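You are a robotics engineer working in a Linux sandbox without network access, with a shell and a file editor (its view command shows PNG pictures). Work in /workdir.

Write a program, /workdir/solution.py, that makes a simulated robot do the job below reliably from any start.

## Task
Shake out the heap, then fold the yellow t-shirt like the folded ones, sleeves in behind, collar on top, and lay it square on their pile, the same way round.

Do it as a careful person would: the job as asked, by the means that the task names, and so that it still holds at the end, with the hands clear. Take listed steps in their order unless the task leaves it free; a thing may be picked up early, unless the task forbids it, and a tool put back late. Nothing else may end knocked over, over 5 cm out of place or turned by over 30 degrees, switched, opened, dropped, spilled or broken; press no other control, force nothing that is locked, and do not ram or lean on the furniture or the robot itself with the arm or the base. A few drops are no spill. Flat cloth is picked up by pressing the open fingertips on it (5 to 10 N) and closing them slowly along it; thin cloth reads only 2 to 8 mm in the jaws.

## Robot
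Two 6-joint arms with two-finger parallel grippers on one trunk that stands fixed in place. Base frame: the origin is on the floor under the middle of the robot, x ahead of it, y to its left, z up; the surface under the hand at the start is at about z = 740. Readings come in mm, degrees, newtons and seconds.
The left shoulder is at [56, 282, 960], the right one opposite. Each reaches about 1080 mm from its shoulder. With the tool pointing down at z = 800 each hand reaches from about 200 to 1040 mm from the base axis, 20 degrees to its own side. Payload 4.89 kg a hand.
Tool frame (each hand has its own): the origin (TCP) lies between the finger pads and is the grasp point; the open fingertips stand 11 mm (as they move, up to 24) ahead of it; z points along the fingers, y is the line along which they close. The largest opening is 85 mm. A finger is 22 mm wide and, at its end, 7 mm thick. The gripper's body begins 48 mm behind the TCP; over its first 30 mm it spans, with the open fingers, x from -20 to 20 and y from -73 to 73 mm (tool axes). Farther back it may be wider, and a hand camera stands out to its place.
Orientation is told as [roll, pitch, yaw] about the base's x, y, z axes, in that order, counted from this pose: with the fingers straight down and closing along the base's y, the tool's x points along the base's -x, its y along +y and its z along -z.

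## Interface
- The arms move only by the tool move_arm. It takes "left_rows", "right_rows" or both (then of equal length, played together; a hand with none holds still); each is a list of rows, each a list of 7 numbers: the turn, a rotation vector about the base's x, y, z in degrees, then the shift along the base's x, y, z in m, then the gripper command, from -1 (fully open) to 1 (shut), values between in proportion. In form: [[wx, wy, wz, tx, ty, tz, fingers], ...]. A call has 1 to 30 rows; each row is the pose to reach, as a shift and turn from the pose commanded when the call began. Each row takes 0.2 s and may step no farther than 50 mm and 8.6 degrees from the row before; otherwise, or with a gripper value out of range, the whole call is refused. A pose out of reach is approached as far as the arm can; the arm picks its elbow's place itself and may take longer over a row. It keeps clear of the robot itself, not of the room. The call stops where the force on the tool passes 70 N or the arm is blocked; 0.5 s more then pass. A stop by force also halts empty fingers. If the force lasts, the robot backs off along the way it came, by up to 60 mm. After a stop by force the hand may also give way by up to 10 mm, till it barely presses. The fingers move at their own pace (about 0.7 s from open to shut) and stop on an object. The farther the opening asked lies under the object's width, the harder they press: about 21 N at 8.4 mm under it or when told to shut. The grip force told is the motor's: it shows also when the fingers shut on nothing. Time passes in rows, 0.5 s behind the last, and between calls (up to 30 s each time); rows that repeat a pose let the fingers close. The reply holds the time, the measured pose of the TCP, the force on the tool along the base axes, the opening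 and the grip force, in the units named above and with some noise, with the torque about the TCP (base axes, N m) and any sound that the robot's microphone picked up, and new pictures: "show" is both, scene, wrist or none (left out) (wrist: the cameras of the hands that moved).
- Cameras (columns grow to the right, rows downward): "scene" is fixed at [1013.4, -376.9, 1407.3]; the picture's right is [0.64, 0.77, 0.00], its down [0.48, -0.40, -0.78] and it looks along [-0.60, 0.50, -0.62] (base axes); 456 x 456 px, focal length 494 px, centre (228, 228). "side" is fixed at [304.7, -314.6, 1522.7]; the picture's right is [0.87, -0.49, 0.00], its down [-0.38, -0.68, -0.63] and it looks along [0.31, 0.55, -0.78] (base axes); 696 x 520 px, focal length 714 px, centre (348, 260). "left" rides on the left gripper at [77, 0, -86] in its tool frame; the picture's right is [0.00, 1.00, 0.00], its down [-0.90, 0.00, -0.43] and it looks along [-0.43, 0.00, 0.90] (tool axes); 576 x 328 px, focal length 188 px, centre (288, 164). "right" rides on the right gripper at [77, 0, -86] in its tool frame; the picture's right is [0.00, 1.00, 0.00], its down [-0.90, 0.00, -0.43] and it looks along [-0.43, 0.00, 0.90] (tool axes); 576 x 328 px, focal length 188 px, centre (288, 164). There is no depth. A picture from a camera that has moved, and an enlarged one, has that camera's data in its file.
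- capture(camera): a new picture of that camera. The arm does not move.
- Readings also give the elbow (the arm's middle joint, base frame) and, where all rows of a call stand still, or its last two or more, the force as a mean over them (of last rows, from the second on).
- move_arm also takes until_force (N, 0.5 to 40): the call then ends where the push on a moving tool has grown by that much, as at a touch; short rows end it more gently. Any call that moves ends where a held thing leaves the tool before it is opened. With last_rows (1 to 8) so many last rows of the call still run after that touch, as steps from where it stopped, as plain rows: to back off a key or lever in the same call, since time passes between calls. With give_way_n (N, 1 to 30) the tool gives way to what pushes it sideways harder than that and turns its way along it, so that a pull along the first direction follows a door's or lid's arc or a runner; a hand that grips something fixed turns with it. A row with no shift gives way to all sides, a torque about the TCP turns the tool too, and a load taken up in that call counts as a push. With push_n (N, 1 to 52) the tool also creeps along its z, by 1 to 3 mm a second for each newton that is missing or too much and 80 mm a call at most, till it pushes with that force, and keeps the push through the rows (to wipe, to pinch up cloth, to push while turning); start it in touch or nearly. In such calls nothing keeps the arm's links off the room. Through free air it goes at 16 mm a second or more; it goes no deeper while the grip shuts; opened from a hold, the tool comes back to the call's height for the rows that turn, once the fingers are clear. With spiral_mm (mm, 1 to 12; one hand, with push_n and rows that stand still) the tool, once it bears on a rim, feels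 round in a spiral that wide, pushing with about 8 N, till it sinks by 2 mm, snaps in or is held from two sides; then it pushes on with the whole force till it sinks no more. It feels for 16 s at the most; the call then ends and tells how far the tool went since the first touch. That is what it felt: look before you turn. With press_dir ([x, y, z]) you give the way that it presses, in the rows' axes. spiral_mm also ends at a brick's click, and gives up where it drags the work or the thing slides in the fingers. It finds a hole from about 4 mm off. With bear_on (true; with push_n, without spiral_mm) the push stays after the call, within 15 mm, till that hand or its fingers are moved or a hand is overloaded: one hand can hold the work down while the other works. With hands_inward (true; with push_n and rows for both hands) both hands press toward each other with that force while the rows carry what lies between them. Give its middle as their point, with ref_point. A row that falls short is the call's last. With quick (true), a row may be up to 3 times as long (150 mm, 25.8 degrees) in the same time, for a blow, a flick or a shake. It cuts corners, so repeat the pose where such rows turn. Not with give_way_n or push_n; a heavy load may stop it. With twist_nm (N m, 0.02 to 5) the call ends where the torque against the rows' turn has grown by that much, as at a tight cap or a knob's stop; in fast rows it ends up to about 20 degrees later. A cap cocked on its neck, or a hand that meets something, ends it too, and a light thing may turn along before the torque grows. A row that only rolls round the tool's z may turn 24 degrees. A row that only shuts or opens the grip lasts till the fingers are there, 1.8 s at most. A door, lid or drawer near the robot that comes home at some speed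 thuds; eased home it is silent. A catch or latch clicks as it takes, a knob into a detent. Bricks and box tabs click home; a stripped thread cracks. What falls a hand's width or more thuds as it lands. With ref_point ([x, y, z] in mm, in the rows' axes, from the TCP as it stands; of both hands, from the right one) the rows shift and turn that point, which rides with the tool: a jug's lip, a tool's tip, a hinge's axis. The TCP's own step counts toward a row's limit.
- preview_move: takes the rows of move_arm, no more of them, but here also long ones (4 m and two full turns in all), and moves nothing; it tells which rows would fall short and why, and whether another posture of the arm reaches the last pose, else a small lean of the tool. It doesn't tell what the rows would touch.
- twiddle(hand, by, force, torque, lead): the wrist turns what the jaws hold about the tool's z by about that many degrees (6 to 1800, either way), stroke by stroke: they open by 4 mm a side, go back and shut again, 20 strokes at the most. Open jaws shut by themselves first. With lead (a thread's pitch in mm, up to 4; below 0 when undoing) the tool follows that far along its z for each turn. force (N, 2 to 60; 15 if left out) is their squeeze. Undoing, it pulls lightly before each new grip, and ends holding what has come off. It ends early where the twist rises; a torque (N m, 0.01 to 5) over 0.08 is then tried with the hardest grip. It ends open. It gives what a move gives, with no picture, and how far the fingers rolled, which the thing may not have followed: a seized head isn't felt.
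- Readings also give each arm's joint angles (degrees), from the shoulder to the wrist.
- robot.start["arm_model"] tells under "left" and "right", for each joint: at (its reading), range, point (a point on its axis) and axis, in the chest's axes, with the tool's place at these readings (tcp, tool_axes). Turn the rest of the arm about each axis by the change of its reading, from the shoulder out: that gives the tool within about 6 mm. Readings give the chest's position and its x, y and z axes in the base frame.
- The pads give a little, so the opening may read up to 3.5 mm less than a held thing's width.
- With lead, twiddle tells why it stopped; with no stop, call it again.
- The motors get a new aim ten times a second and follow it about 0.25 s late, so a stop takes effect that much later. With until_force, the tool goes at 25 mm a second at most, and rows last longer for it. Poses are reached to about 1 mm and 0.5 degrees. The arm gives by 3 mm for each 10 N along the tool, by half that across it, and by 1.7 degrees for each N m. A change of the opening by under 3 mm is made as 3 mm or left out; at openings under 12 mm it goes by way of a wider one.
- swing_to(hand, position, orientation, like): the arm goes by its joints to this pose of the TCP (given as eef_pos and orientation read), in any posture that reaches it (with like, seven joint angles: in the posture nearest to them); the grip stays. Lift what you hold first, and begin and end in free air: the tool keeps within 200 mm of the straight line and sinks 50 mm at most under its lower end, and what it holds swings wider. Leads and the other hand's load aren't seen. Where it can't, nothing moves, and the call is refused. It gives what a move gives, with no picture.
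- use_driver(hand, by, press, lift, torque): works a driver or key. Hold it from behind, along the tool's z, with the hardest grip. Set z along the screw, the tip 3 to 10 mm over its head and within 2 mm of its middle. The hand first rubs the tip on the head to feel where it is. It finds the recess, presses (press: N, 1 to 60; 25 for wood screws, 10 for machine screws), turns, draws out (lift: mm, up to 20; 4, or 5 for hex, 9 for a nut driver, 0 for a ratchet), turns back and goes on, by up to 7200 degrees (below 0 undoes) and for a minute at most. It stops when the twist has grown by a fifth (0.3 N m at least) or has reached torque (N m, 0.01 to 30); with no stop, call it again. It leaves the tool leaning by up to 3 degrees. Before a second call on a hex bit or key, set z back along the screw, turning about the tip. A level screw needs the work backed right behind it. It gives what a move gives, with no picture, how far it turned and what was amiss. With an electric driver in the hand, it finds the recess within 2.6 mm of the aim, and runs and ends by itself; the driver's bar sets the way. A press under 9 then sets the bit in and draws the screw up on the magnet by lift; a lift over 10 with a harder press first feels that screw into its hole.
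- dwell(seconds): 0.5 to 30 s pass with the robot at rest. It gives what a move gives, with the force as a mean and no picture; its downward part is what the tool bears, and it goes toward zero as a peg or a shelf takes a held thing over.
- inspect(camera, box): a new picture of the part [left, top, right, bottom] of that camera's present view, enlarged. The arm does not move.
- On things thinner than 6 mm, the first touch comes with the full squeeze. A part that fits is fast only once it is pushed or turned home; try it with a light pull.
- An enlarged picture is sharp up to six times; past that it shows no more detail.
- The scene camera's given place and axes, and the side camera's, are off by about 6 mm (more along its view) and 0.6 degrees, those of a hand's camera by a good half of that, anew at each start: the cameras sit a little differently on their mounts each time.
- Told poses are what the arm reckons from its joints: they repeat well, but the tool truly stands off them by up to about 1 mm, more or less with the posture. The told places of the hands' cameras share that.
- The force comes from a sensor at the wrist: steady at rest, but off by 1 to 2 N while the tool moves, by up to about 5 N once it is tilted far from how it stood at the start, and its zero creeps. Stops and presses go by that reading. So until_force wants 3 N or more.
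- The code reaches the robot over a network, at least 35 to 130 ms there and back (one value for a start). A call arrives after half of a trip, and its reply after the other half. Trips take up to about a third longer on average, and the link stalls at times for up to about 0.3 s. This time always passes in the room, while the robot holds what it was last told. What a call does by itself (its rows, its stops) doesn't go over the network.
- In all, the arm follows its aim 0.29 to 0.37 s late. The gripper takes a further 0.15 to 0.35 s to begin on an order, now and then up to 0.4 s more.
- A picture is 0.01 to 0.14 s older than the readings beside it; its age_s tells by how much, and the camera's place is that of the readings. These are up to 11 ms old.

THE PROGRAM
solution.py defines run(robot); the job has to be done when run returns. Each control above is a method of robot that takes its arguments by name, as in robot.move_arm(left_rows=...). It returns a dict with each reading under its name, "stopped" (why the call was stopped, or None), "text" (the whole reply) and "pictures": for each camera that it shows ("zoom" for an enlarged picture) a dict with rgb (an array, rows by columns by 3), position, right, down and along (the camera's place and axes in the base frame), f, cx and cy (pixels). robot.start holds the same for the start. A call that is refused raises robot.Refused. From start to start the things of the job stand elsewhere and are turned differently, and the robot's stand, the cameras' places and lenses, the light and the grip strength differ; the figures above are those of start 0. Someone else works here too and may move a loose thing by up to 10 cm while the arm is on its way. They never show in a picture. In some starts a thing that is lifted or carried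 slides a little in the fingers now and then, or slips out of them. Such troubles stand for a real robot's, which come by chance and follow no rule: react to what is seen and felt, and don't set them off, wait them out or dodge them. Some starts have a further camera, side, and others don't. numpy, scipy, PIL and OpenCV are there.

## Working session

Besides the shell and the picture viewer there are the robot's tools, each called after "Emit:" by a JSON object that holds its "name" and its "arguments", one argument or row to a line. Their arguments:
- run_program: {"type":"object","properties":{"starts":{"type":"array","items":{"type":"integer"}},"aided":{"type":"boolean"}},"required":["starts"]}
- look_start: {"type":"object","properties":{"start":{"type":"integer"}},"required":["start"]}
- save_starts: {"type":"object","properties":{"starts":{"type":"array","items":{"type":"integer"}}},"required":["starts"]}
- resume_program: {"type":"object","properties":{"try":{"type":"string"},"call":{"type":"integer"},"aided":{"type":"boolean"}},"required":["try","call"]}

Start 0 reads:
time_s: 0.0
left_eef_pos: [680.6, 268.2, 1009.2]
left_orientation: [0.0, 0.0, 0.0]
left_ft_force: [0.0, 0.0, 0.0]
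left_moment: [0.0, 0.0, 0.0]
left_finger_gap: 85.3
left_finger_force: 0.1
left_joint angles: [1.6, 20.3, 0.0, 85.5, 105.8, 90.0, 1.6]
left_elbow: [208.1, 409.2, 1358.0]
right_eef_pos: [545.1, -280.3, 977.2]
right_orientation: [0.0, -0.1, 0.0]
right_ft_force: [0.0, 0.0, 0.0]
right_moment: [0.0, 0.0, 0.0]
right_finger_gap: 85.3
right_finger_force: 0.0
right_joint angles: [0.6, 4.1, 0.0, 110.7, 115.0, 90.0, 0.7]
right_elbow: [90.0, -413.1, 1384.0]
chest position: [-0.0, -0.1, 959.9]
chest axes: [[1.0, 0.0, 0.0], [0.0, 1.0, 0.0], [0.0, 0.0, 1.0]]
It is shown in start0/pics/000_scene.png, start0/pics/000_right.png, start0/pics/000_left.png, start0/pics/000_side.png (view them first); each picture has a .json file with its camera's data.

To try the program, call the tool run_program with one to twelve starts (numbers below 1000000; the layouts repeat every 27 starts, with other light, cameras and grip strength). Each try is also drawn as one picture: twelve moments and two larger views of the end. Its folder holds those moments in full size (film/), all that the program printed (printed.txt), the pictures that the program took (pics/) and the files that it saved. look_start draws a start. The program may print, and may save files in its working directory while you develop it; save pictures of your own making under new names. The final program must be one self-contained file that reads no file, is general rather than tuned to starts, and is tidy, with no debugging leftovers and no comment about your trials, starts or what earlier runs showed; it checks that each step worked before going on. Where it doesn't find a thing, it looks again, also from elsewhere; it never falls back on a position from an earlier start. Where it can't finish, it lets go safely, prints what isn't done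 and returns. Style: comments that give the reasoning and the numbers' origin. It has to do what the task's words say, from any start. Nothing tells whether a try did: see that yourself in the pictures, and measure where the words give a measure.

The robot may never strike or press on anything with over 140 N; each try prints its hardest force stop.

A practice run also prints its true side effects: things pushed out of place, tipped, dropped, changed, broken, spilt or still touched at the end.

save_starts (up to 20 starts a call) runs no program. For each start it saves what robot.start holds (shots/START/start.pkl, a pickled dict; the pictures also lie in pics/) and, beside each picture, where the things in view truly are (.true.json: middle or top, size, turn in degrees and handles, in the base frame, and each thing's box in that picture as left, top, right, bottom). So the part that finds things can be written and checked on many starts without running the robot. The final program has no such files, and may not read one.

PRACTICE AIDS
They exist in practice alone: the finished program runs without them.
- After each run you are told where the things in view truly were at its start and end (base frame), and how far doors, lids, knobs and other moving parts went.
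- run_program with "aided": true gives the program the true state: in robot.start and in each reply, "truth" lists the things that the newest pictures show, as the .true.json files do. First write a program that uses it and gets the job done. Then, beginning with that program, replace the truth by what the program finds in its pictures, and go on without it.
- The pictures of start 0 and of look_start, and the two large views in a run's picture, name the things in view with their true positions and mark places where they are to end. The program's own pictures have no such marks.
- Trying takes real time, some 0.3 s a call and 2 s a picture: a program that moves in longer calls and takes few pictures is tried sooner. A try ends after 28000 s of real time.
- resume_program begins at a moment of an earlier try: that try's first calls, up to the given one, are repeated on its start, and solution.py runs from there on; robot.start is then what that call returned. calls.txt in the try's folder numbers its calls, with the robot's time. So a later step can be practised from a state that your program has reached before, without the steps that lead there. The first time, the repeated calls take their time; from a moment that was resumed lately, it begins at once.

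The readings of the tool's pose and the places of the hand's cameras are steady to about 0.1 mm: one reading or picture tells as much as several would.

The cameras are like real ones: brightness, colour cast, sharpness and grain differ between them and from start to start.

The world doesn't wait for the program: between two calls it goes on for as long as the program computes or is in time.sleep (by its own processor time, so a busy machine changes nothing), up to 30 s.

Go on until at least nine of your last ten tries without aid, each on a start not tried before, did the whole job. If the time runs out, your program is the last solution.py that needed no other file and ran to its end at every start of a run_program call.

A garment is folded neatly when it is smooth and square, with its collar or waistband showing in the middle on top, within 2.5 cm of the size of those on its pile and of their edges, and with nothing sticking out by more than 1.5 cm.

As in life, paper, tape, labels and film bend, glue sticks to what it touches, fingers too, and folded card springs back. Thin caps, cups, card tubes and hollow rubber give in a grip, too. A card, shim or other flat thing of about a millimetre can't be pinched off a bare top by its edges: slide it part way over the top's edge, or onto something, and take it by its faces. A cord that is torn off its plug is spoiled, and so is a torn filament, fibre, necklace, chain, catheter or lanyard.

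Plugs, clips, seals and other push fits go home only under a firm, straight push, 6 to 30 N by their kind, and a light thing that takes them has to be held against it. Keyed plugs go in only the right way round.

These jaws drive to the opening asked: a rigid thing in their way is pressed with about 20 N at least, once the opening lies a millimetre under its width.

```bash
cd /workdir; ls -laR . | head -50; cat start0/pics/*.json; nproc; free -g; python3 -c "import sys; print(sys.version)"; pip list 2>/dev/null
```

```text
.:
total 16
drwxr-xr-x  4 agent agent 4096 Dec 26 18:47 .
drwxr-xr-x 22 root  root  4096 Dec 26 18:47 ..
drwxr-xr-x  2 agent agent 4096 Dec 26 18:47 pics
drwxr-xr-x  3 agent agent 4096 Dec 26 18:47 start0

./pics:
total 8
drwxr-xr-x 2 agent agent 4096 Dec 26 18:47 .
drwxr-xr-x 4 agent agent 4096 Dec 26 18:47 ..

./start0:
total 12
drwxr-xr-x 3 agent agent 4096 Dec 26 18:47 .
drwxr-xr-x 4 agent agent 4096 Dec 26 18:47 ..
drwxr-xr-x 2 agent agent 4096 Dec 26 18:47 pics

./start0/pics:
total 1348
drwxr-xr-x 2 agent agent   4096 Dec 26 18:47 .
drwxr-xr-x 3 agent agent   4096 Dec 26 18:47 ..
-rw-r--r-- 1 agent agent    194 Jan  1  1970 000_left.json
-rw-r--r-- 1 agent agent 284252 Jan  1  1970 000_left.png
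-rw-r--r-- 1 agent agent    193 Jan  1  1970 000_right.json
-rw-r--r-- 1 agent agent 260114 Jan  1  1970 000_right.png
-rw-r--r-- 1 agent agent    194 Jan  1  1970 000_scene.json
-rw-r--r-- 1 agent agent 327665 Jan  1  1970 000_scene.png
-rw-r--r-- 1 agent agent    196 Jan  1  1970 000_side.json
-rw-r--r-- 1 agent agent 476222 Jan  1  1970 000_side.png
{"position": [604.3, 267.7, 1094.6], "right": [0.0005, 1.0, 0.0002], "down": [0.9034, -0.0006, 0.4289], "along": [0.4289, -0.0001, -0.9034], "f": 188.3, "cx": 288.0, "cy": 164.0, "age_s": 0.048}{"position": [468.7, -280.3, 1063.2], "right": [0.0013, 1.0, 0.001], "down": [0.9024, -0.0016, 0.4308], "along": [0.4308, 0.0003, -0.9024], "f": 188.3, "cx": 288.0, "cy": 164.0, "age_s": 0.023}{"position": [1013.4, -376.9, 1407.3], "right": [0.6357, 0.7719, 0.0], "down": [0.4802, -0.3954, -0.783], "along": [-0.6044, 0.4977, -0.622], "f": 494.3, "cx": 228.0, "cy": 228.0, "age_s": 0.06}{"position": [304.7, -314.6, 1522.7], "right": [0.8729, -0.4878, 0.0], "down": [-0.3793, -0.6787, -0.6289], "along": [0.3068, 0.549, -0.7775], "f": 714.3, "cx": 348.0, "cy": 260.0, "age_s": 0.108}2
               total        used        free      shared  buff/cache   available
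Mem:               3           0           3           0           0           3
Swap:              0           0           0
3.13.15 (main, Aug  5 2026, 12:25:43) [GCC 15.3.0]
```

View /workdir/start0/pics/000_scene.png

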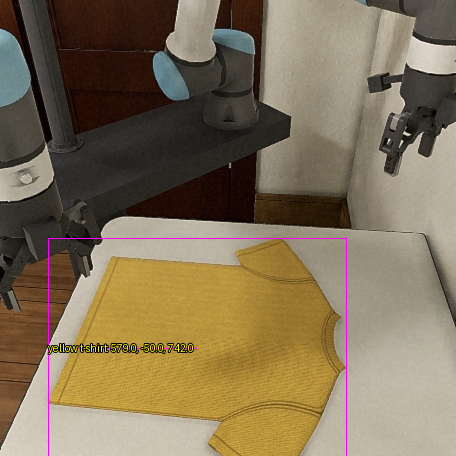

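View /workdir/start0/pics/000_side.png

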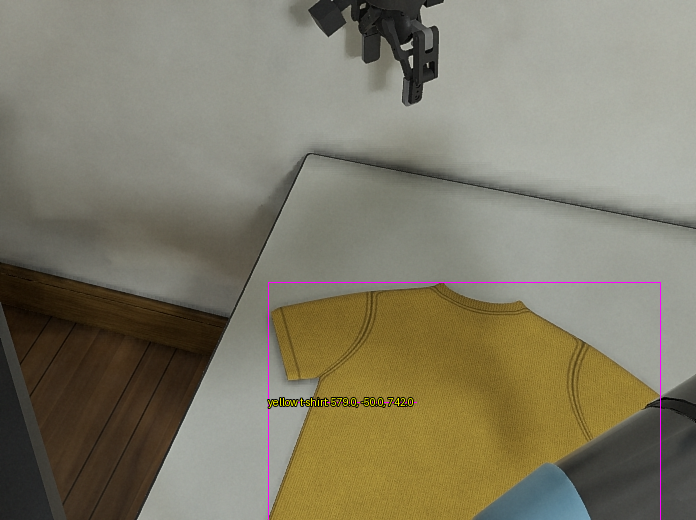

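View /workdir/start0/pics/000_left.png

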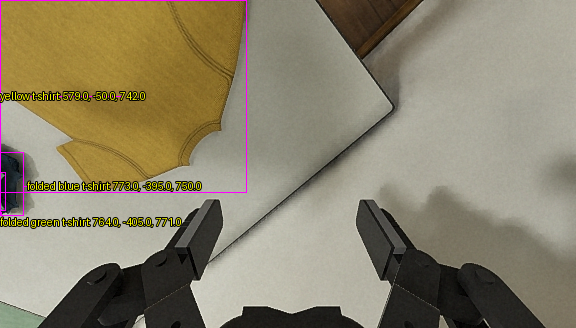

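View /workdir/start0/pics/000_right.png

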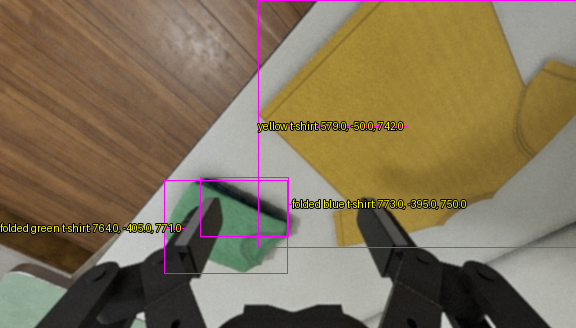

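Emit:
{"name": "save_starts", "arguments": {
  "starts": [0,1,2,3,4,5,6,7,8,9,10,11,12,13]
}}

```text
shots/0: start.pkl, pics/000_scene.true.json, pics/000_right.true.json, pics/000_left.true.json, pics/000_side.true.json
shots/1: start.pkl, pics/000_scene.true.json, pics/000_right.true.json, pics/000_left.true.json, pics/000_side.true.json
shots/2: start.pkl, pics/000_scene.true.json, pics/000_right.true.json, pics/000_left.true.json, pics/000_side.true.json
shots/3: start.pkl, pics/000_scene.true.json, pics/000_right.true.json, pics/000_left.true.json, pics/000_side.true.json
shots/4: start.pkl, pics/000_scene.true.json, pics/000_right.true.json, pics/000_left.true.json, pics/000_side.true.json
shots/5: start.pkl, pics/000_scene.true.json, pics/000_right.true.json, pics/000_left.true.json, pics/000_side.true.json
shots/6: start.pkl, pics/000_scene.true.json, pics/000_right.true.json, pics/000_left.true.json, pics/000_side.true.json
shots/7: start.pkl, pics/000_scene.true.json, pics/000_right.true.json, pics/000_left.true.json, pics/000_side.true.json
shots/8: start.pkl, pics/000_scene.true.json, pics/000_right.true.json, pics/000_left.true.json, pics/000_side.true.json
shots/9: start.pkl, pics/000_scene.true.json, pics/000_right.true.json, pics/000_left.true.json, pics/000_side.true.json
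shots/10: start.pkl, pics/000_scene.true.json, pics/000_right.true.json, pics/000_left.true.json, pics/000_side.true.json
shots/11: start.pkl, pics/000_scene.true.json, pics/000_right.true.json, pics/000_left.true.json, pics/000_side.true.json
shots/12: start.pkl, pics/000_scene.true.json, pics/000_right.true.json, pics/000_left.true.json, pics/000_side.true.json
shots/13: start.pkl, pics/000_scene.true.json, pics/000_right.true.json, pics/000_left.true.json, pics/000_side.true.json
```

Emit:
{"name": "look_start", "arguments": {
  "start": 1
}}

```text
time_s: 0.0
left_eef_pos: [508.7, 235.5, 1005.8]
left_orientation: [0.0, 0.0, 0.0]
left_ft_force: [0.0, 0.0, 0.0]
left_moment: [0.0, 0.0, 0.0]
left_finger_gap: 85.1
left_finger_force: 0.0
left_joint angles: [6.3, -0.2, 0.0, 110.7, 110.5, 90.0, 6.3]
left_elbow: [58.1, 412.9, 1385.0]
right_eef_pos: [572.8, -306.2, 1042.0]
right_orientation: [0.0, 0.0, 0.0]
right_ft_force: [0.0, 0.0, 0.0]
right_moment: [0.0, 0.0, 0.0]
right_finger_gap: 85.1
right_finger_force: 0.1
right_joint angles: [-2.3, 3.9, 0.0, 100.9, 104.8, 90.0, -2.3]
right_elbow: [89.1, -414.0, 1384.0]
chest position: [0.2, 0.1, 959.9]
chest axes: [[1.0, -0.0002, 0.0], [0.0002, 1.0, 0.0], [0.0, 0.0, 1.0]]
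pictures: runs/002_start1/pics/000_scene.png, runs/002_start1/pics/000_right.png, runs/002_start1/pics/000_left.png, runs/002_start1/pics/000_side.png
```

Emit:
{"name": "save_starts", "arguments": {
  "starts": [14,15,16,17,18,19,20,21,22,23,24,25,26]
}}

```text
shots/14: start.pkl, pics/000_scene.true.json, pics/000_right.true.json, pics/000_left.true.json, pics/000_side.true.json
shots/15: start.pkl, pics/000_scene.true.json, pics/000_right.true.json, pics/000_left.true.json, pics/000_side.true.json
shots/16: start.pkl, pics/000_scene.true.json, pics/000_right.true.json, pics/000_left.true.json, pics/000_side.true.json
shots/17: start.pkl, pics/000_scene.true.json, pics/000_right.true.json, pics/000_left.true.json, pics/000_side.true.json
shots/18: start.pkl, pics/000_scene.true.json, pics/000_right.true.json, pics/000_left.true.json, pics/000_side.true.json
shots/19: start.pkl, pics/000_scene.true.json, pics/000_right.true.json, pics/000_left.true.json, pics/000_side.true.json
shots/20: start.pkl, pics/000_scene.true.json, pics/000_right.true.json, pics/000_left.true.json, pics/000_side.true.json
shots/21: start.pkl, pics/000_scene.true.json, pics/000_right.true.json, pics/000_left.true.json, pics/000_side.true.json
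shots/22: start.pkl, pics/000_scene.true.json, pics/000_right.true.json, pics/000_left.true.json, pics/000_side.true.json
shots/23: start.pkl, pics/000_scene.true.json, pics/000_right.true.json, pics/000_left.true.json, pics/000_side.true.json
shots/24: start.pkl, pics/000_scene.true.json, pics/000_right.true.json, pics/000_left.true.json, pics/000_side.true.json
shots/25: start.pkl, pics/000_scene.true.json, pics/000_right.true.json, pics/000_left.true.json, pics/000_side.true.json
shots/26: start.pkl, pics/000_scene.true.json, pics/000_right.true.json, pics/000_left.true.json, pics/000_side.true.json
```

```bash
cd /workdir; cat shots/0/pics/*.true.json; echo; python3 -c "
import pickle
d=pickle.load(open('shots/0/start.pkl','rb'))
for k,v in d.items():
    if k!='pictures': print(k,':',v)
print(d['pictures'].keys())
"; ls shots/*/pics | head -100; python3 -c "import numpy, scipy, cv2, PIL; print(numpy.__version__, scipy.__version__, cv2.__version__, PIL.__version__)"; python3 -c "import matplotlib"; which gcc g++ cc
```

```text
{"time_s": 0.0, "things": [{"name": "yellow t-shirt", "centre": [579.0, -50.0, 742.0], "corners": [[486.0, 211.0, 743.0], [297.0, -92.0, 742.0], [529.0, -331.0, 742.0], [837.0, -151.0, 743.0]], "top_z": 748.0, "own_corners": [[529.0, -331.0, 742.0], [297.0, -92.0, 742.0], [486.0, 211.0, 743.0], [837.0, -151.0, 743.0]], "lies_open": 1.0, "neck": [725.0, 91.0, 742.0], "box": [0, 0, 246, 192]}, {"name": "folded green t-shirt", "centre": [764.0, -405.0, 771.0], "size": [189.0, 229.0, 21.0], "yaw": -34.0, "tilt": 0, "foot_top_z": [761.0, 782.0], "box": [0, 172, 5, 210]}, {"name": "folded blue t-shirt", "centre": [773.0, -395.0, 750.0], "size": [189.0, 229.0, 21.0], "yaw": -37.0, "tilt": 0, "foot_top_z": [738.0, 762.0], "box": [0, 152, 23, 215]}]}{"time_s":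 0.0, "things": [{"name": "yellow t-shirt", "centre": [579.0, -50.0, 742.0], "corners": [[486.0, 211.0, 743.0], [297.0, -92.0, 742.0], [529.0, -331.0, 742.0], [837.0, -151.0, 743.0]], "top_z": 748.0, "own_corners": [[529.0, -331.0, 742.0], [297.0, -92.0, 742.0], [486.0, 211.0, 743.0], [837.0, -151.0, 743.0]], "lies_open": 1.0, "neck": [725.0, 91.0, 742.0], "box": [258, 0, 576, 247]}, {"name": "folded green t-shirt", "centre": [764.0, -405.0, 771.0], "size": [189.0, 229.0, 21.0], "yaw": -34.0, "tilt": 0, "foot_top_z": [761.0, 782.0], "box": [164, 180, 287, 273]}, {"name": "folded blue t-shirt", "centre": [773.0, -395.0, 750.0], "size": [189.0, 229.0, 21.0], "yaw": -37.0, "tilt": 0, "foot_top_z": [738.0, 762.0], "box": [200, 177, 288, 236]}]}{"time_s": 0.0, "things": [{"name": "yellow t-shirt", "centre": [579.0, -50.0, 742.0], "corners": [[486.0, 211.0, 743.0], [297.0, -92.0, 742.0], [529.0, -331.0, 742.0], [837.0, -151.0, 743.0]], "top_z": 748.0, "own_corners": [[529.0, -331.0, 742.0], [297.0, -92.0, 742.0], [486.0, 211.0, 743.0], [837.0, -151.0, 743.0]], "lies_open": 1.0, "neck": [725.0, 91.0, 742.0], "box": [48, 238, 346, 456]}, {"name": "folded green t-shirt", "centre": [764.0, -405.0, 771.0], "size": [189.0, 229.0, 21.0], "yaw": -34.0, "tilt": 0, "foot_top_z": [761.0, 782.0]}, {"name": "folded blue t-shirt", "centre": [773.0, -395.0, 750.0], "size": [189.0, 229.0, 21.0], "yaw": -37.0, "tilt": 0, "foot_top_z": [738.0, 762.0]}]}{"time_s": 0.0, "things": [{"name": "yellow t-shirt", "centre": [579.0, -50.0, 742.0], "corners": [[486.0, 211.0, 743.0], [297.0, -92.0, 742.0], [529.0, -331.0, 742.0], [837.0, -151.0, 743.0]], "top_z": 748.0, "own_corners": [[529.0, -331.0, 742.0], [297.0, -92.0, 742.0], [486.0, 211.0, 743.0], [837.0, -151.0, 743.0]], "lies_open": 1.0, "neck": [725.0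, 91.0, 742.0], "box": [268, 282, 660, 520]}, {"name": "folded green t-shirt", "centre": [764.0, -405.0, 771.0], "size": [189.0, 229.0, 21.0], "yaw": -34.0, "tilt": 0, "foot_top_z": [761.0, 782.0]}, {"name": "folded blue t-shirt", "centre": [773.0, -395.0, 750.0], "size": [189.0, 229.0, 21.0], "yaw": -37.0, "tilt": 0, "foot_top_z": [738.0, 762.0]}]}
stopped : None
text : time_s: 0.0
left_eef_pos: [680.6, 268.2, 1009.2]
left_orientation: [0.0, 0.0, 0.0]
left_ft_force: [0.0, 0.0, 0.0]
left_moment: [0.0, 0.0, 0.0]
left_finger_gap: 85.3
left_finger_force: 0.1
left_joint angles: [1.6, 20.3, 0.0, 85.5, 105.8, 90.0, 1.6]
left_elbow: [208.1, 409.2, 1358.0]
right_eef_pos: [545.1, -280.3, 977.2]
right_orientation: [0.0, -0.1, 0.0]
right_ft_force: [0.0, 0.0, 0.0]
right_moment: [0.0, 0.0, 0.0]
right_finger_gap: 85.3
right_finger_force: 0.0
right_joint angles: [0.6, 4.1, 0.0, 110.7, 115.0, 90.0, 0.7]
right_elbow: [90.0, -413.1, 1384.0]
chest position: [-0.0, -0.1, 959.9]
chest axes: [[1.0, 0.0, 0.0], [0.0, 1.0, 0.0], [0.0, 0.0, 1.0]]
time_s : 0.0
left_eef_pos : [680.6, 268.2, 1009.2]
left_orientation : [0.0, 0.0, 0.0]
left_ft_force : [0.0, 0.0, 0.0]
left_moment : [0.0, 0.0, 0.0]
left_finger_gap : 85.3
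left_finger_force : 0.1
left_joint angles : [1.6, 20.3, 0.0, 85.5, 105.8, 90.0, 1.6]
left_elbow : [208.1, 409.2, 1358.0]
right_eef_pos : [545.1, -280.3, 977.2]
right_orientation : [0.0, -0.1, 0.0]
right_ft_force : [0.0, 0.0, 0.0]
right_moment : [0.0, 0.0, 0.0]
right_finger_gap : 85.3
right_finger_force : 0.0
right_joint angles : [0.6, 4.1, 0.0, 110.7, 115.0, 90.0, 0.7]
right_elbow : [90.0, -413.1, 1384.0]
chest position : [-0.0, -0.1, 959.9]
chest axes : [[1.0, 0.0, 0.0], [0.0, 1.0, 0.0], [0.0, 0.0, 1.0]]
arm_model : {'left': {'at': [1.64, 20.35, 0.0, 85.51, 105.81, 90.0, 1.63], 'range': [[-170.0, 170.0], [-95.0, 112.0], [0.0, 0.0], [2.0, 164.0], [-66.0, 273.0], [-170.0, 170.0], [-175.0, 175.0]], 'point': [[60.0, 420.0, 0.0], [56.1, 282.1, 0.0], [56.1, 282.1, 0.0], [207.5, 408.8, 398.5], [584.5, 398.0, 291.4], [580.8, 271.0, 291.4], [680.7, 268.2, 191.3]], 'axis': [[0.0, 0.0, -1.0], [0.0286, 0.9996, 0.0], [0.0, 0.0, 0.0], [0.0286, 0.9996, 0.0], [-0.0286, -0.9996, 0.0], [0.9996, -0.0286, -0.0007], [0.0007, -0.0001, 1.0]], 'slides': [False, False, False, False, False, False, False], 'tcp': [680.6, 268.2, 49.3], 'tool_axes': [[-1.0, 0.0001, 0.0007], [0.0001, 1.0, 0.0001], [-0.0007, 0.0001, -1.0]]}, 'right': {'at': [0.64, 4.12, 0.0, 110.74, 114.96, 89.96, 0.69], 'range': [[-170.0, 170.0], [-95.0, 112.0], [0.0, 0.0], [2.0, 164.0], [-66.0, 273.0], [-170.0, 170.0], [-175.0, 175.0]], 'point': [[60.0, -420.0, 0.0], [58.5, -282.0, 0.0], [58.5, -282.0, 0.0], [90.5, -412.7, 423.9], [446.1, -408.7, 259.1], [444.7, -281.7, 259.1], [544.8, -280.5, 159.2]], 'axis': [[0.0, 0.0, 1.0], [-0.0112, 0.9999, 0.0], [0.0, 0.0, 0.0], [-0.0112, 0.9999, 0.0], [0.0112, -0.9999, 0.0], [-0.9999, -0.0112, -0.0016], [0.0016, 0.0007, -1.0]], 'slides': [False, False, False, False, False, False, False], 'tcp':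 [545.1, -280.4, 17.2], 'tool_axes': [[-1.0, 0.0008, -0.0016], [0.0008, 1.0, 0.0007], [0.0016, 0.0007, -1.0]]}}
dict_keys(['scene', 'right', 'left', 'side'])
shots/0/pics:
000_left.json
000_left.png
000_left.true.json
000_right.json
000_right.png
000_right.true.json
000_scene.json
000_scene.png
000_scene.true.json
000_side.json
000_side.png
000_side.true.json

shots/1/pics:
000_left.json
000_left.png
000_left.true.json
000_right.json
000_right.png
000_right.true.json
000_scene.json
000_scene.png
000_scene.true.json
000_side.json
000_side.png
000_side.true.json

shots/10/pics:
000_left.json
000_left.png
000_left.true.json
000_right.json
000_right.png
000_right.true.json
000_scene.json
000_scene.png
000_scene.true.json
000_side.json
000_side.png
000_side.true.json

shots/11/pics:
000_left.json
000_left.png
000_left.true.json
000_right.json
000_right.png
000_right.true.json
000_scene.json
000_scene.png
000_scene.true.json
000_side.json
000_side.png
000_side.true.json

shots/12/pics:
000_left.json
000_left.png
000_left.true.json
000_right.json
000_right.png
000_right.true.json
000_scene.json
000_scene.png
000_scene.true.json
000_side.json
000_side.png
000_side.true.json

shots/13/pics:
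000_left.json
000_left.png
000_left.true.json
000_right.json
000_right.png
000_right.true.json
000_scene.json
000_scene.png
000_scene.true.json
000_side.json
000_side.png
000_side.true.json

shots/14/pics:
000_left.json
000_left.png
000_left.true.json
000_right.json
000_right.png
000_right.true.json
000_scene.json
000_scene.png
000_scene.true.json
000_side.json
000_side.png
000_side.true.json

shots/15/pics:
000_left.json
2.3.5 1.16.1 4.12.0 12.3.0Traceback (most recent call last):
  File "<string>", line 1, in <module>
    import matplotlib
ModuleNotFoundError: No module named 'matplotlib'
which: no gcc in (/usr/local/sbin:/usr/local/bin:/usr/sbin:/usr/bin:/sbin:/bin)
which: no g++ in (/usr/local/sbin:/usr/local/bin:/usr/sbin:/usr/bin:/sbin:/bin)
which: no cc in (/usr/local/sbin:/usr/local/bin:/usr/sbin:/usr/bin:/sbin:/bin)
```

```bash
cd /workdir; mkdir -p dev; cat > dev/sheet.py <<'E'
import pickle, json, numpy as np, cv2, sys
rows=[]
for s in range(27):
    d=pickle.load(open(f'shots/{s}/start.pkl','rb'))
    t=json.load(open(f'shots/{s}/pics/000_scene.true.json'))
    print(s, list(d['pictures'].keys()), d['left_eef_pos'], d['right_eef_pos'], np.round(d['pictures']['scene']['position']))
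    for th in t['things']:
        th=dict(th); th.pop('box',None); th.pop('corners',None)
        print('    ',th)
    ims=[]
    for c in ['scene','side','left','right']:
        if c in d['pictures']:
            im=d['pictures'][c]['rgb']
        else: im=np.zeros((520,696,3),np.uint8)
        h=220; im=cv2.resize(im,(int(im.shape[1]*h/im.shape[0]),h),interpolation=cv2.INTER_AREA)
        ims.append(im)
    r=np.hstack(ims); r=np.ascontiguousarray(r)
    cv2.putText(r,str(s),(5,25),0,0.9,(255,0,0),2)
    rows.append(r)
W=max(r.shape[1] for r in rows)
rows=[np.pad(r,((0,0),(0,W-r.shape[1]),(0,0))) for r in rows]
for i in range(0,27,7):
    cv2.imwrite(f'dev/sheet{i//7}.png',np.vstack(rows[i:i+7])[:,:,::-1])
E
python3 dev/sheet.py
```

```text
0 ['scene', 'right', 'left', 'side'] [680.6, 268.2, 1009.2] [545.1, -280.3, 977.2] [1013. -377. 1407.]
     {'name': 'yellow t-shirt', 'centre': [579.0, -50.0, 742.0], 'top_z': 748.0, 'own_corners': [[529.0, -331.0, 742.0], [297.0, -92.0, 742.0], [486.0, 211.0, 743.0], [837.0, -151.0, 743.0]], 'lies_open': 1.0, 'neck': [725.0, 91.0, 742.0]}
     {'name': 'folded green t-shirt', 'centre': [764.0, -405.0, 771.0], 'size': [189.0, 229.0, 21.0], 'yaw': -34.0, 'tilt': 0, 'foot_top_z': [761.0, 782.0]}
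     {'name': 'folded blue t-shirt', 'centre': [773.0, -395.0, 750.0], 'size': [189.0, 229.0, 21.0], 'yaw': -37.0, 'tilt': 0, 'foot_top_z': [738.0, 762.0]}
1 ['scene', 'right', 'left', 'side'] [508.7, 235.5, 1005.8] [572.8, -306.2, 1042.0] [ 996. -248. 1466.]
     {'name': 'yellow t-shirt', 'centre': [613.0, 6.0, 742.0], 'top_z': 748.0, 'own_corners': [[553.0, -274.0, 742.0], [329.0, -27.0, 742.0], [528.0, 269.0, 743.0], [866.0, -105.0, 742.0]], 'lies_open': 1.0, 'neck': [763.0, 142.0, 742.0]}
     {'name': 'folded green t-shirt', 'centre': [789.0, -350.0, 771.0], 'size': [189.0, 229.0, 21.0], 'yaw': -32.0, 'tilt': 0, 'foot_top_z': [761.0, 782.0]}
     {'name': 'folded blue t-shirt', 'centre': [798.0, -340.0, 750.0], 'size': [189.0, 229.0, 21.0], 'yaw': -35.0, 'tilt': 0, 'foot_top_z': [738.0, 762.0]}
2 ['scene', 'right', 'left', 'side'] [549.6, 110.0, 1027.4] [543.9, -284.2, 1039.9] [ 958. -327. 1394.]
     {'name': 'yellow t-shirt', 'centre': [574.0, -29.0, 742.0], 'top_z': 748.0, 'own_corners': [[562.0, -314.0, 742.0], [300.0, -109.0, 742.0], [446.0, 217.0, 743.0], [843.0, -94.0, 743.0]], 'lies_open': 1.0, 'neck': [699.0, 131.0, 742.0]}
     {'name': 'folded green t-shirt', 'centre': [793.0, -417.0, 771.0], 'size': [189.0, 229.0, 21.0], 'yaw': -30.0, 'tilt': 0, 'foot_top_z': [761.0, 782.0]}
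     {'name': 'folded blue t-shirt', 'centre': [801.0, -407.0, 750.0], 'size': [189.0, 229.0, 21.0], 'yaw': -33.0, 'tilt': 0, 'foot_top_z': [738.0, 762.0]}
3 ['scene', 'right', 'left', 'side'] [614.5, 257.4, 1038.6] [685.7, -359.1, 1061.5] [ 992. -468. 1489.]
     {'name': 'yellow t-shirt', 'centre': [643.0, 23.0, 742.0], 'top_z': 748.0, 'own_corners': [[591.0, -257.0, 742.0], [361.0, -16.0, 742.0], [552.0, 285.0, 743.0], [900.0, -80.0, 743.0]], 'lies_open': 1.0, 'neck': [790.0, 163.0, 742.0]}
     {'name': 'folded green t-shirt', 'centre': [796.0, -370.0, 771.0], 'size': [189.0, 229.0, 21.0], 'yaw': -42.0, 'tilt': 0, 'foot_top_z': [761.0, 782.0]}
     {'name': 'folded blue t-shirt', 'centre': [809.0, -365.0, 750.0], 'size': [189.0, 229.0, 21.0], 'yaw': -44.0, 'tilt': 0, 'foot_top_z': [738.0, 762.0]}
4 ['scene', 'right', 'left', 'side'] [620.5, 79.5, 981.1] [514.7, -345.7, 983.1] [ 871. -448. 1424.]
     {'name': 'yellow t-shirt', 'centre': [645.0, -82.0, 742.0], 'top_z': 748.0, 'own_corners': [[601.0, -364.0, 742.0], [364.0, -130.0, 742.0], [545.0, 177.0, 743.0], [905.0, -177.0, 742.0]], 'lies_open': 1.0, 'neck': [787.0, 63.0, 742.0]}
     {'name': 'folded green t-shirt', 'centre': [807.0, -448.0, 771.0], 'size': [189.0, 229.0, 21.0], 'yaw': -44.0, 'tilt': 0, 'foot_top_z': [761.0, 782.0]}
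     {'name': 'folded blue t-shirt', 'centre': [819.0, -445.0, 750.0], 'size': [189.0, 229.0, 21.0], 'yaw': -46.0, 'tilt': 0, 'foot_top_z': [738.0, 762.0]}
5 ['scene', 'right', 'left', 'side'] [535.2, 283.4, 1036.4] [572.4, -299.7, 1047.9] [ 935. -615. 1770.]
     {'name': 'yellow t-shirt', 'centre': [631.0, 20.0, 742.0], 'top_z': 748.0, 'own_corners': [[607.0, -264.0, 742.0], [354.0, -48.0, 742.0], [513.0, 271.0, 743.0], [897.0, -57.0, 743.0]], 'lies_open': 1.0, 'neck': [762.0, 174.0, 742.0]}
     {'name': 'folded green t-shirt', 'centre': [876.0, -352.0, 771.0], 'size': [189.0, 229.0, 21.0], 'yaw': -45.0, 'tilt': 0, 'foot_top_z': [761.0, 782.0]}
     {'name': 'folded blue t-shirt', 'centre': [890.0, -350.0, 750.0], 'size': [189.0, 229.0, 21.0], 'yaw': -47.0, 'tilt': 0, 'foot_top_z': [738.0, 762.0]}
6 ['scene', 'right', 'left', 'side'] [530.4, 179.2, 1041.2] [647.6, -339.1, 1042.0] [1011. -471. 1379.]
     {'name': 'yellow t-shirt', 'centre': [656.0, -30.0, 742.0], 'top_z': 748.0, 'own_corners': [[606.0, -311.0, 742.0], [374.0, -73.0, 742.0], [562.0, 230.0, 743.0], [914.0, -131.0, 743.0]], 'lies_open': 1.0, 'neck': [801.0, 111.0, 742.0]}
     {'name': 'folded green t-shirt', 'centre': [893.0, -380.0, 771.0], 'size': [189.0, 229.0, 21.0], 'yaw': -38.0, 'tilt': 0, 'foot_top_z': [761.0, 782.0]}
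     {'name': 'folded blue t-shirt', 'centre': [904.0, -371.0, 750.0], 'size': [189.0, 229.0, 21.0], 'yaw': -40.0, 'tilt': 0, 'foot_top_z': [738.0, 762.0]}
7 ['scene', 'right', 'left', 'side'] [652.5, 308.3, 1018.1] [611.6, -358.3, 1070.6] [ 287. -639. 1321.]
     {'name': 'yellow t-shirt', 'centre': [627.0, -6.0, 742.0], 'top_z': 748.0, 'own_corners': [[588.0, -289.0, 742.0], [347.0, -59.0, 742.0], [524.0, 251.0, 743.0], [889.0, -98.0, 743.0]], 'lies_open': 1.0, 'neck': [767.0, 140.0, 742.0]}
     {'name': 'folded green t-shirt', 'centre': [777.0, -338.0, 771.0], 'size': [189.0, 229.0, 21.0], 'yaw': -44.0, 'tilt': 0, 'foot_top_z': [761.0, 782.0]}
     {'name': 'folded blue t-shirt', 'centre': [791.0, -336.0, 750.0], 'size': [189.0, 229.0, 21.0], 'yaw': -47.0, 'tilt': 0, 'foot_top_z': [738.0, 762.0]}
8 ['scene', 'right', 'left', 'side'] [647.7, 225.8, 1004.0] [623.0, -319.5, 1044.0] [1158.  -67. 1447.]
     {'name': 'yellow t-shirt', 'centre': [653.0, -30.0, 742.0], 'top_z': 749.0, 'own_corners': [[606.0, -312.0, 742.0], [371.0, -75.0, 742.0], [556.0, 229.0, 743.0], [912.0, -129.0, 743.0]], 'lies_open': 1.0, 'neck': [797.0, 112.0, 742.0]}
     {'name': 'folded green t-shirt', 'centre': [898.0, -391.0, 771.0], 'size': [189.0, 229.0, 21.0], 'yaw': -49.0, 'tilt': 0, 'foot_top_z': [761.0, 782.0]}
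     {'name': 'folded blue t-shirt', 'centre': [914.0, -393.0, 750.0], 'size': [189.0, 229.0, 21.0], 'yaw': -52.0, 'tilt': 0, 'foot_top_z': [738.0, 762.0]}
9 ['scene', 'right', 'left', 'side'] [627.8, 153.8, 1057.6] [615.3, -434.0, 1027.0] [1035. -791. 1730.]
     {'name': 'yellow t-shirt', 'centre': [622.0, -125.0, 742.0], 'top_z': 749.0, 'own_corners': [[556.0, -403.0, 742.0], [338.0, -152.0, 742.0], [543.0, 140.0, 743.0], [873.0, -241.0, 742.0]], 'lies_open': 1.0, 'neck': [775.0, 7.0, 742.0]}
     {'name': 'folded green t-shirt', 'centre': [850.0, -467.0, 771.0], 'size': [189.0, 229.0, 21.0], 'yaw': -51.0, 'tilt': 0, 'foot_top_z': [761.0, 782.0]}
     {'name': 'folded blue t-shirt', 'centre': [867.0, -471.0, 750.0], 'size': [189.0, 229.0, 21.0], 'yaw': -54.0, 'tilt': 0, 'foot_top_z': [738.0, 762.0]}
10 ['scene', 'right', 'left', 'side'] [531.3, 177.3, 1073.1] [661.5, -325.9, 992.6] [ 106. -504. 1282.]
     {'name': 'yellow t-shirt', 'centre': [611.0, 7.0, 742.0], 'top_z': 748.0, 'own_corners': [[583.0, -277.0, 742.0], [333.0, -57.0, 742.0], [497.0, 260.0, 743.0], [876.0, -73.0, 743.0]], 'lies_open': 1.0, 'neck': [745.0, 160.0, 742.0]}
     {'name': 'folded green t-shirt', 'centre': [831.0, -405.0, 771.0], 'size': [189.0, 229.0, 21.0], 'yaw': -33.0, 'tilt': 0, 'foot_top_z': [761.0, 782.0]}
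     {'name': 'folded blue t-shirt', 'centre': [840.0, -395.0, 750.0], 'size': [189.0, 229.0, 21.0], 'yaw': -35.0, 'tilt': 0, 'foot_top_z': [738.0, 762.0]}
11 ['scene', 'right', 'left', 'side'] [539.4, 152.4, 1067.7] [627.6, -268.0, 1066.6] [ 952. -380. 1426.]
     {'name': 'yellow t-shirt', 'centre': [615.0, -19.0, 742.0], 'top_z': 748.0, 'own_corners': [[574.0, -301.0, 742.0], [334.0, -70.0, 742.0], [512.0, 239.0, 743.0], [876.0, -111.0, 743.0]], 'lies_open': 1.0, 'neck': [755.0, 127.0, 742.0]}
     {'name': 'folded green t-shirt', 'centre': [797.0, -353.0, 771.0], 'size': [189.0, 229.0, 21.0], 'yaw': -42.0, 'tilt': 0, 'foot_top_z': [761.0, 782.0]}
     {'name': 'folded blue t-shirt', 'centre': [810.0, -348.0, 750.0], 'size': [189.0, 229.0, 21.0], 'yaw': -45.0, 'tilt': 0, 'foot_top_z': [738.0, 762.0]}
12 ['scene', 'right', 'left', 'side'] [522.1, 204.2, 980.0] [630.4, -267.0, 987.4] [1068. -314. 1322.]
     {'name': 'yellow t-shirt', 'centre': [671.0, -33.0, 742.0], 'top_z': 748.0, 'own_corners': [[621.0, -314.0, 742.0], [389.0, -75.0, 742.0], [578.0, 228.0, 743.0], [929.0, -135.0, 743.0]], 'lies_open': 1.0, 'neck': [817.0, 108.0, 742.0]}
     {'name': 'folded green t-shirt', 'centre': [882.0, -359.0, 771.0], 'size': [189.0, 229.0, 21.0], 'yaw': -59.0, 'tilt': 0, 'foot_top_z': [761.0, 782.0]}
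     {'name': 'folded blue t-shirt', 'centre': [896.0, -362.0, 750.0], 'size': [189.0, 229.0, 21.0], 'yaw': -61.0, 'tilt': 0, 'foot_top_z': [738.0, 762.0]}
13 ['scene', 'right', 'left', 'side'] [580.6, 263.8, 1071.8] [559.2, -273.3, 1006.7] [ 920. -326. 1504.]
     {'name': 'yellow t-shirt', 'centre': [623.0, 27.0, 742.0], 'top_z': 748.0, 'own_corners': [[599.0, -258.0, 742.0], [346.0, -42.0, 742.0], [505.0, 278.0, 743.0], [889.0, -50.0, 743.0]], 'lies_open': 1.0, 'neck': [754.0, 181.0, 742.0]}
     {'name': 'folded green t-shirt', 'centre': [837.0, -404.0, 771.0], 'size': [189.0, 229.0, 21.0], 'yaw': -48.0, 'tilt': 0, 'foot_top_z': [761.0, 782.0]}
     {'name': 'folded blue t-shirt', 'centre': [852.0, -406.0, 750.0], 'size': [189.0, 229.0, 21.0], 'yaw': -51.0, 'tilt': 0, 'foot_top_z': [738.0, 762.0]}
14 ['scene', 'right', 'left', 'side'] [640.4, 91.0, 983.6] [528.1, -410.7, 1022.8] [ 260.  456. 1269.]
     {'name': 'yellow t-shirt', 'centre': [605.0, -57.0, 742.0], 'top_z': 748.0, 'own_corners': [[586.0, -342.0, 742.0], [329.0, -130.0, 742.0], [484.0, 192.0, 743.0], [873.0, -130.0, 743.0]], 'lies_open': 1.0, 'neck': [734.0, 99.0, 742.0]}
     {'name': 'folded green t-shirt', 'centre': [798.0, -428.0, 771.0], 'size': [189.0, 229.0, 21.0], 'yaw': -25.0, 'tilt': 0, 'foot_top_z': [761.0, 782.0]}
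     {'name': 'folded blue t-shirt', 'centre': [808.0, -420.0, 750.0], 'size': [189.0, 229.0, 21.0], 'yaw': -28.0, 'tilt': 0, 'foot_top_z': [738.0, 762.0]}
15 ['scene', 'right', 'left', 'side'] [546.4, 125.1, 1029.8] [586.5, -424.0, 977.6] [ 980. -548. 1387.]
     {'name': 'yellow t-shirt', 'centre': [658.0, -86.0, 742.0], 'top_z': 750.0, 'own_corners': [[608.0, -367.0, 742.0], [376.0, -129.0, 742.0], [564.0, 175.0, 743.0], [916.0, -187.0, 743.0]], 'lies_open': 1.0, 'neck': [803.0, 55.0, 742.0]}
     {'name': 'folded green t-shirt', 'centre': [856.0, -486.0, 771.0], 'size': [189.0, 229.0, 21.0], 'yaw': -36.0, 'tilt': 0, 'foot_top_z': [761.0, 782.0]}
     {'name': 'folded blue t-shirt', 'centre': [865.0, -476.0, 750.0], 'size': [189.0, 229.0, 21.0], 'yaw': -38.0, 'tilt': 0, 'foot_top_z': [738.0, 762.0]}
16 ['scene', 'right', 'left', 'side'] [626.3, 163.8, 985.0] [657.6, -420.9, 1032.9] [1161. -349. 1426.]
     {'name': 'yellow t-shirt', 'centre': [650.0, -88.0, 742.0], 'top_z': 748.0, 'own_corners': [[585.0, -366.0, 742.0], [366.0, -115.0, 742.0], [570.0, 177.0, 743.0], [902.0, -202.0, 743.0]], 'lies_open': 1.0, 'neck': [802.0, 46.0, 742.0]}
     {'name': 'folded green t-shirt', 'centre': [880.0, -489.0, 771.0], 'size': [189.0, 229.0, 21.0], 'yaw': -46.0, 'tilt': 0, 'foot_top_z': [761.0, 782.0]}
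     {'name': 'folded blue t-shirt', 'centre': [895.0, -488.0, 750.0], 'size': [189.0, 229.0, 21.0], 'yaw': -49.0, 'tilt': 0, 'foot_top_z': [738.0, 762.0]}
17 ['scene', 'right', 'left', 'side'] [587.3, 159.8, 973.0] [666.2, -381.0, 1037.7] [1317. -670. 1554.]
     {'name': 'yellow t-shirt', 'centre': [659.0, -41.0, 742.0], 'top_z': 749.0, 'own_corners': [[607.0, -322.0, 742.0], [377.0, -81.0, 742.0], [567.0, 220.0, 743.0], [917.0, -144.0, 743.0]], 'lies_open': 1.0, 'neck': [806.0, 99.0, 742.0]}
     {'name': 'folded green t-shirt', 'centre': [844.0, -445.0, 771.0], 'size': [189.0, 229.0, 21.0], 'yaw': -44.0, 'tilt': 0, 'foot_top_z': [761.0, 782.0]}
     {'name': 'folded blue t-shirt', 'centre': [857.0, -443.0, 750.0], 'size': [189.0, 229.0, 21.0], 'yaw': -47.0, 'tilt': 0, 'foot_top_z': [738.0, 762.0]}
18 ['scene', 'right', 'left', 'side'] [557.6, 56.9, 1055.4] [571.0, -475.5, 975.2] [1031. -461. 1432.]
     {'name': 'yellow t-shirt', 'centre': [620.0, -117.0, 742.0], 'top_z': 749.0, 'own_corners': [[561.0, -396.0, 742.0], [336.0, -150.0, 742.0], [535.0, 146.0, 743.0], [874.0, -227.0, 743.0]], 'lies_open': 1.0, 'neck': [770.0, 19.0, 742.0]}
     {'name': 'folded green t-shirt', 'centre': [876.0, -505.0, 771.0], 'size': [189.0, 229.0, 21.0], 'yaw': -35.0, 'tilt': 0, 'foot_top_z': [761.0, 782.0]}
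     {'name': 'folded blue t-shirt', 'centre': [886.0, -495.0, 750.0], 'size': [189.0, 229.0, 21.0], 'yaw': -38.0, 'tilt': 0, 'foot_top_z': [738.0, 762.0]}
19 ['scene', 'right', 'left', 'side'] [637.7, 164.1, 983.1] [607.7, -355.7, 1029.8] [ 959. -307. 1532.]
     {'name': 'yellow t-shirt', 'centre': [608.0, 2.0, 742.0], 'top_z': 749.0, 'own_corners': [[530.0, -273.0, 742.0], [323.0, -12.0, 742.0], [541.0, 270.0, 743.0], [855.0, -125.0, 743.0]], 'lies_open': 1.0, 'neck': [767.0, 128.0, 742.0]}
     {'name': 'folded green t-shirt', 'centre': [786.0, -419.0, 771.0], 'size': [189.0, 229.0, 21.0], 'yaw': -56.0, 'tilt': 0, 'foot_top_z': [761.0, 782.0]}
     {'name': 'folded blue t-shirt', 'centre': [801.0, -423.0, 750.0], 'size': [189.0, 229.0, 21.0], 'yaw': -59.0, 'tilt': 0, 'foot_top_z': [738.0, 762.0]}
20 ['scene', 'right', 'left', 'side'] [525.2, 195.1, 1054.9] [621.9, -312.5, 986.5] [1010. -248. 1480.]
     {'name': 'yellow t-shirt', 'centre': [625.0, 52.0, 742.0], 'top_z': 748.0, 'own_corners': [[576.0, -229.0, 742.0], [343.0, 10.0, 742.0], [531.0, 313.0, 743.0], [884.0, -48.0, 743.0]], 'lies_open': 1.0, 'neck': [770.0, 194.0, 742.0]}
     {'name': 'folded green t-shirt', 'centre': [843.0, -354.0, 771.0], 'size': [189.0, 229.0, 21.0], 'yaw': -42.0, 'tilt': 0, 'foot_top_z': [761.0, 782.0]}
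     {'name': 'folded blue t-shirt', 'centre': [856.0, -349.0, 750.0], 'size': [189.0, 229.0, 21.0], 'yaw': -45.0, 'tilt': 0, 'foot_top_z': [738.0, 762.0]}
21 ['scene', 'right', 'left', 'side'] [542.4, 142.3, 987.7] [530.6, -343.8, 986.0] [ 956. -526. 1263.]
     {'name': 'yellow t-shirt', 'centre': [550.0, -62.0, 742.0], 'top_z': 748.0, 'own_corners': [[510.0, -345.0, 742.0], [270.0, -114.0, 742.0], [447.0, 195.0, 743.0], [812.0, -154.0, 743.0]], 'lies_open': 1.0, 'neck': [690.0, 84.0, 742.0]}
     {'name': 'folded green t-shirt', 'centre': [767.0, -416.0, 771.0], 'size': [189.0, 229.0, 21.0], 'yaw': -52.0, 'tilt': 0, 'foot_top_z': [761.0, 782.0]}
     {'name': 'folded blue t-shirt', 'centre': [784.0, -421.0, 750.0], 'size': [189.0, 229.0, 21.0], 'yaw': -54.0, 'tilt': 0, 'foot_top_z': [738.0, 762.0]}
22 ['scene', 'right', 'left', 'side'] [649.4, 234.9, 1023.7] [622.9, -232.1, 1063.1] [ 942. -294. 1498.]
     {'name': 'yellow t-shirt', 'centre': [641.0, 28.0, 742.0], 'top_z': 748.0, 'own_corners': [[613.0, -256.0, 742.0], [363.0, -36.0, 742.0], [527.0, 281.0, 743.0], [907.0, -53.0, 743.0]], 'lies_open': 1.0, 'neck': [775.0, 180.0, 742.0]}
     {'name': 'folded green t-shirt', 'centre': [823.0, -303.0, 771.0], 'size': [189.0, 229.0, 21.0], 'yaw': -44.0, 'tilt': 0, 'foot_top_z': [761.0, 782.0]}
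     {'name': 'folded blue t-shirt', 'centre': [836.0, -301.0, 750.0], 'size': [189.0, 229.0, 21.0], 'yaw': -47.0, 'tilt': 0, 'foot_top_z': [738.0, 762.0]}
23 ['scene', 'right', 'left', 'side'] [615.4, 123.5, 1080.6] [500.3, -346.8, 989.2] [1135. -387. 1280.]
     {'name': 'yellow t-shirt', 'centre': [635.0, -120.0, 742.0], 'top_z': 748.0, 'own_corners': [[574.0, -399.0, 742.0], [351.0, -151.0, 742.0], [551.0, 144.0, 743.0], [889.0, -230.0, 743.0]], 'lies_open': 1.0, 'neck': [785.0, 16.0, 742.0]}
24 ['scene', 'right', 'left', 'side'] [551.0, 102.6, 988.3] [552.9, -300.6, 995.3] [1069. -260. 1298.]
     {'name': 'yellow t-shirt', 'centre': [612.0, -58.0, 742.0], 'top_z': 748.0, 'own_corners': [[575.0, -341.0, 742.0], [332.0, -113.0, 742.0], [507.0, 199.0, 743.0], [875.0, -147.0, 743.0]], 'lies_open': 1.0, 'neck': [751.0, 90.0, 742.0]}
     {'name': 'folded green t-shirt', 'centre': [807.0, -431.0, 771.0], 'size': [189.0, 229.0, 21.0], 'yaw': -22.0, 'tilt': 0, 'foot_top_z': [761.0, 782.0]}
     {'name': 'folded blue t-shirt', 'centre': [818.0, -425.0, 750.0], 'size': [189.0, 229.0, 21.0], 'yaw': -24.0, 'tilt': 0, 'foot_top_z': [738.0, 762.0]}
25 ['scene', 'right', 'left', 'side'] [536.4, 161.6, 984.8] [618.7, -355.3, 1000.0] [  74. -510. 1765.]
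     {'name': 'yellow t-shirt', 'centre': [622.0, -55.0, 742.0], 'top_z': 748.0, 'own_corners': [[586.0, -338.0, 742.0], [342.0, -111.0, 742.0], [516.0, 201.0, 743.0], [885.0, -143.0, 743.0]], 'lies_open': 1.0, 'neck': [760.0, 93.0, 742.0]}
     {'name': 'folded green t-shirt', 'centre': [855.0, -397.0, 771.0], 'size': [189.0, 229.0, 21.0], 'yaw': -68.0, 'tilt': 0, 'foot_top_z': [761.0, 782.0]}
     {'name': 'folded blue t-shirt', 'centre': [863.0, -398.0, 750.0], 'size': [189.0, 229.0, 21.0], 'yaw': -70.0, 'tilt': 0, 'foot_top_z': [738.0, 762.0]}
26 ['scene', 'right', 'left', 'side'] [520.7, 207.5, 1000.5] [723.2, -344.6, 996.5] [1172. -368. 1334.]
     {'name': 'yellow t-shirt', 'centre': [588.0, 11.0, 742.0], 'top_z': 748.0, 'own_corners': [[549.0, -272.0, 742.0], [307.0, -43.0, 742.0], [484.0, 268.0, 743.0], [850.0, -80.0, 743.0]], 'lies_open': 1.0, 'neck': [727.0, 158.0, 742.0]}
     {'name': 'folded green t-shirt', 'centre': [786.0, -349.0, 771.0], 'size': [189.0, 229.0, 21.0], 'yaw': -42.0, 'tilt': 0, 'foot_top_z': [761.0, 782.0]}
     {'name': 'folded blue t-shirt', 'centre': [799.0, -344.0, 750.0], 'size': [189.0, 229.0, 21.0], 'yaw': -44.0, 'tilt': 0, 'foot_top_z': [738.0, 762.0]}
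```

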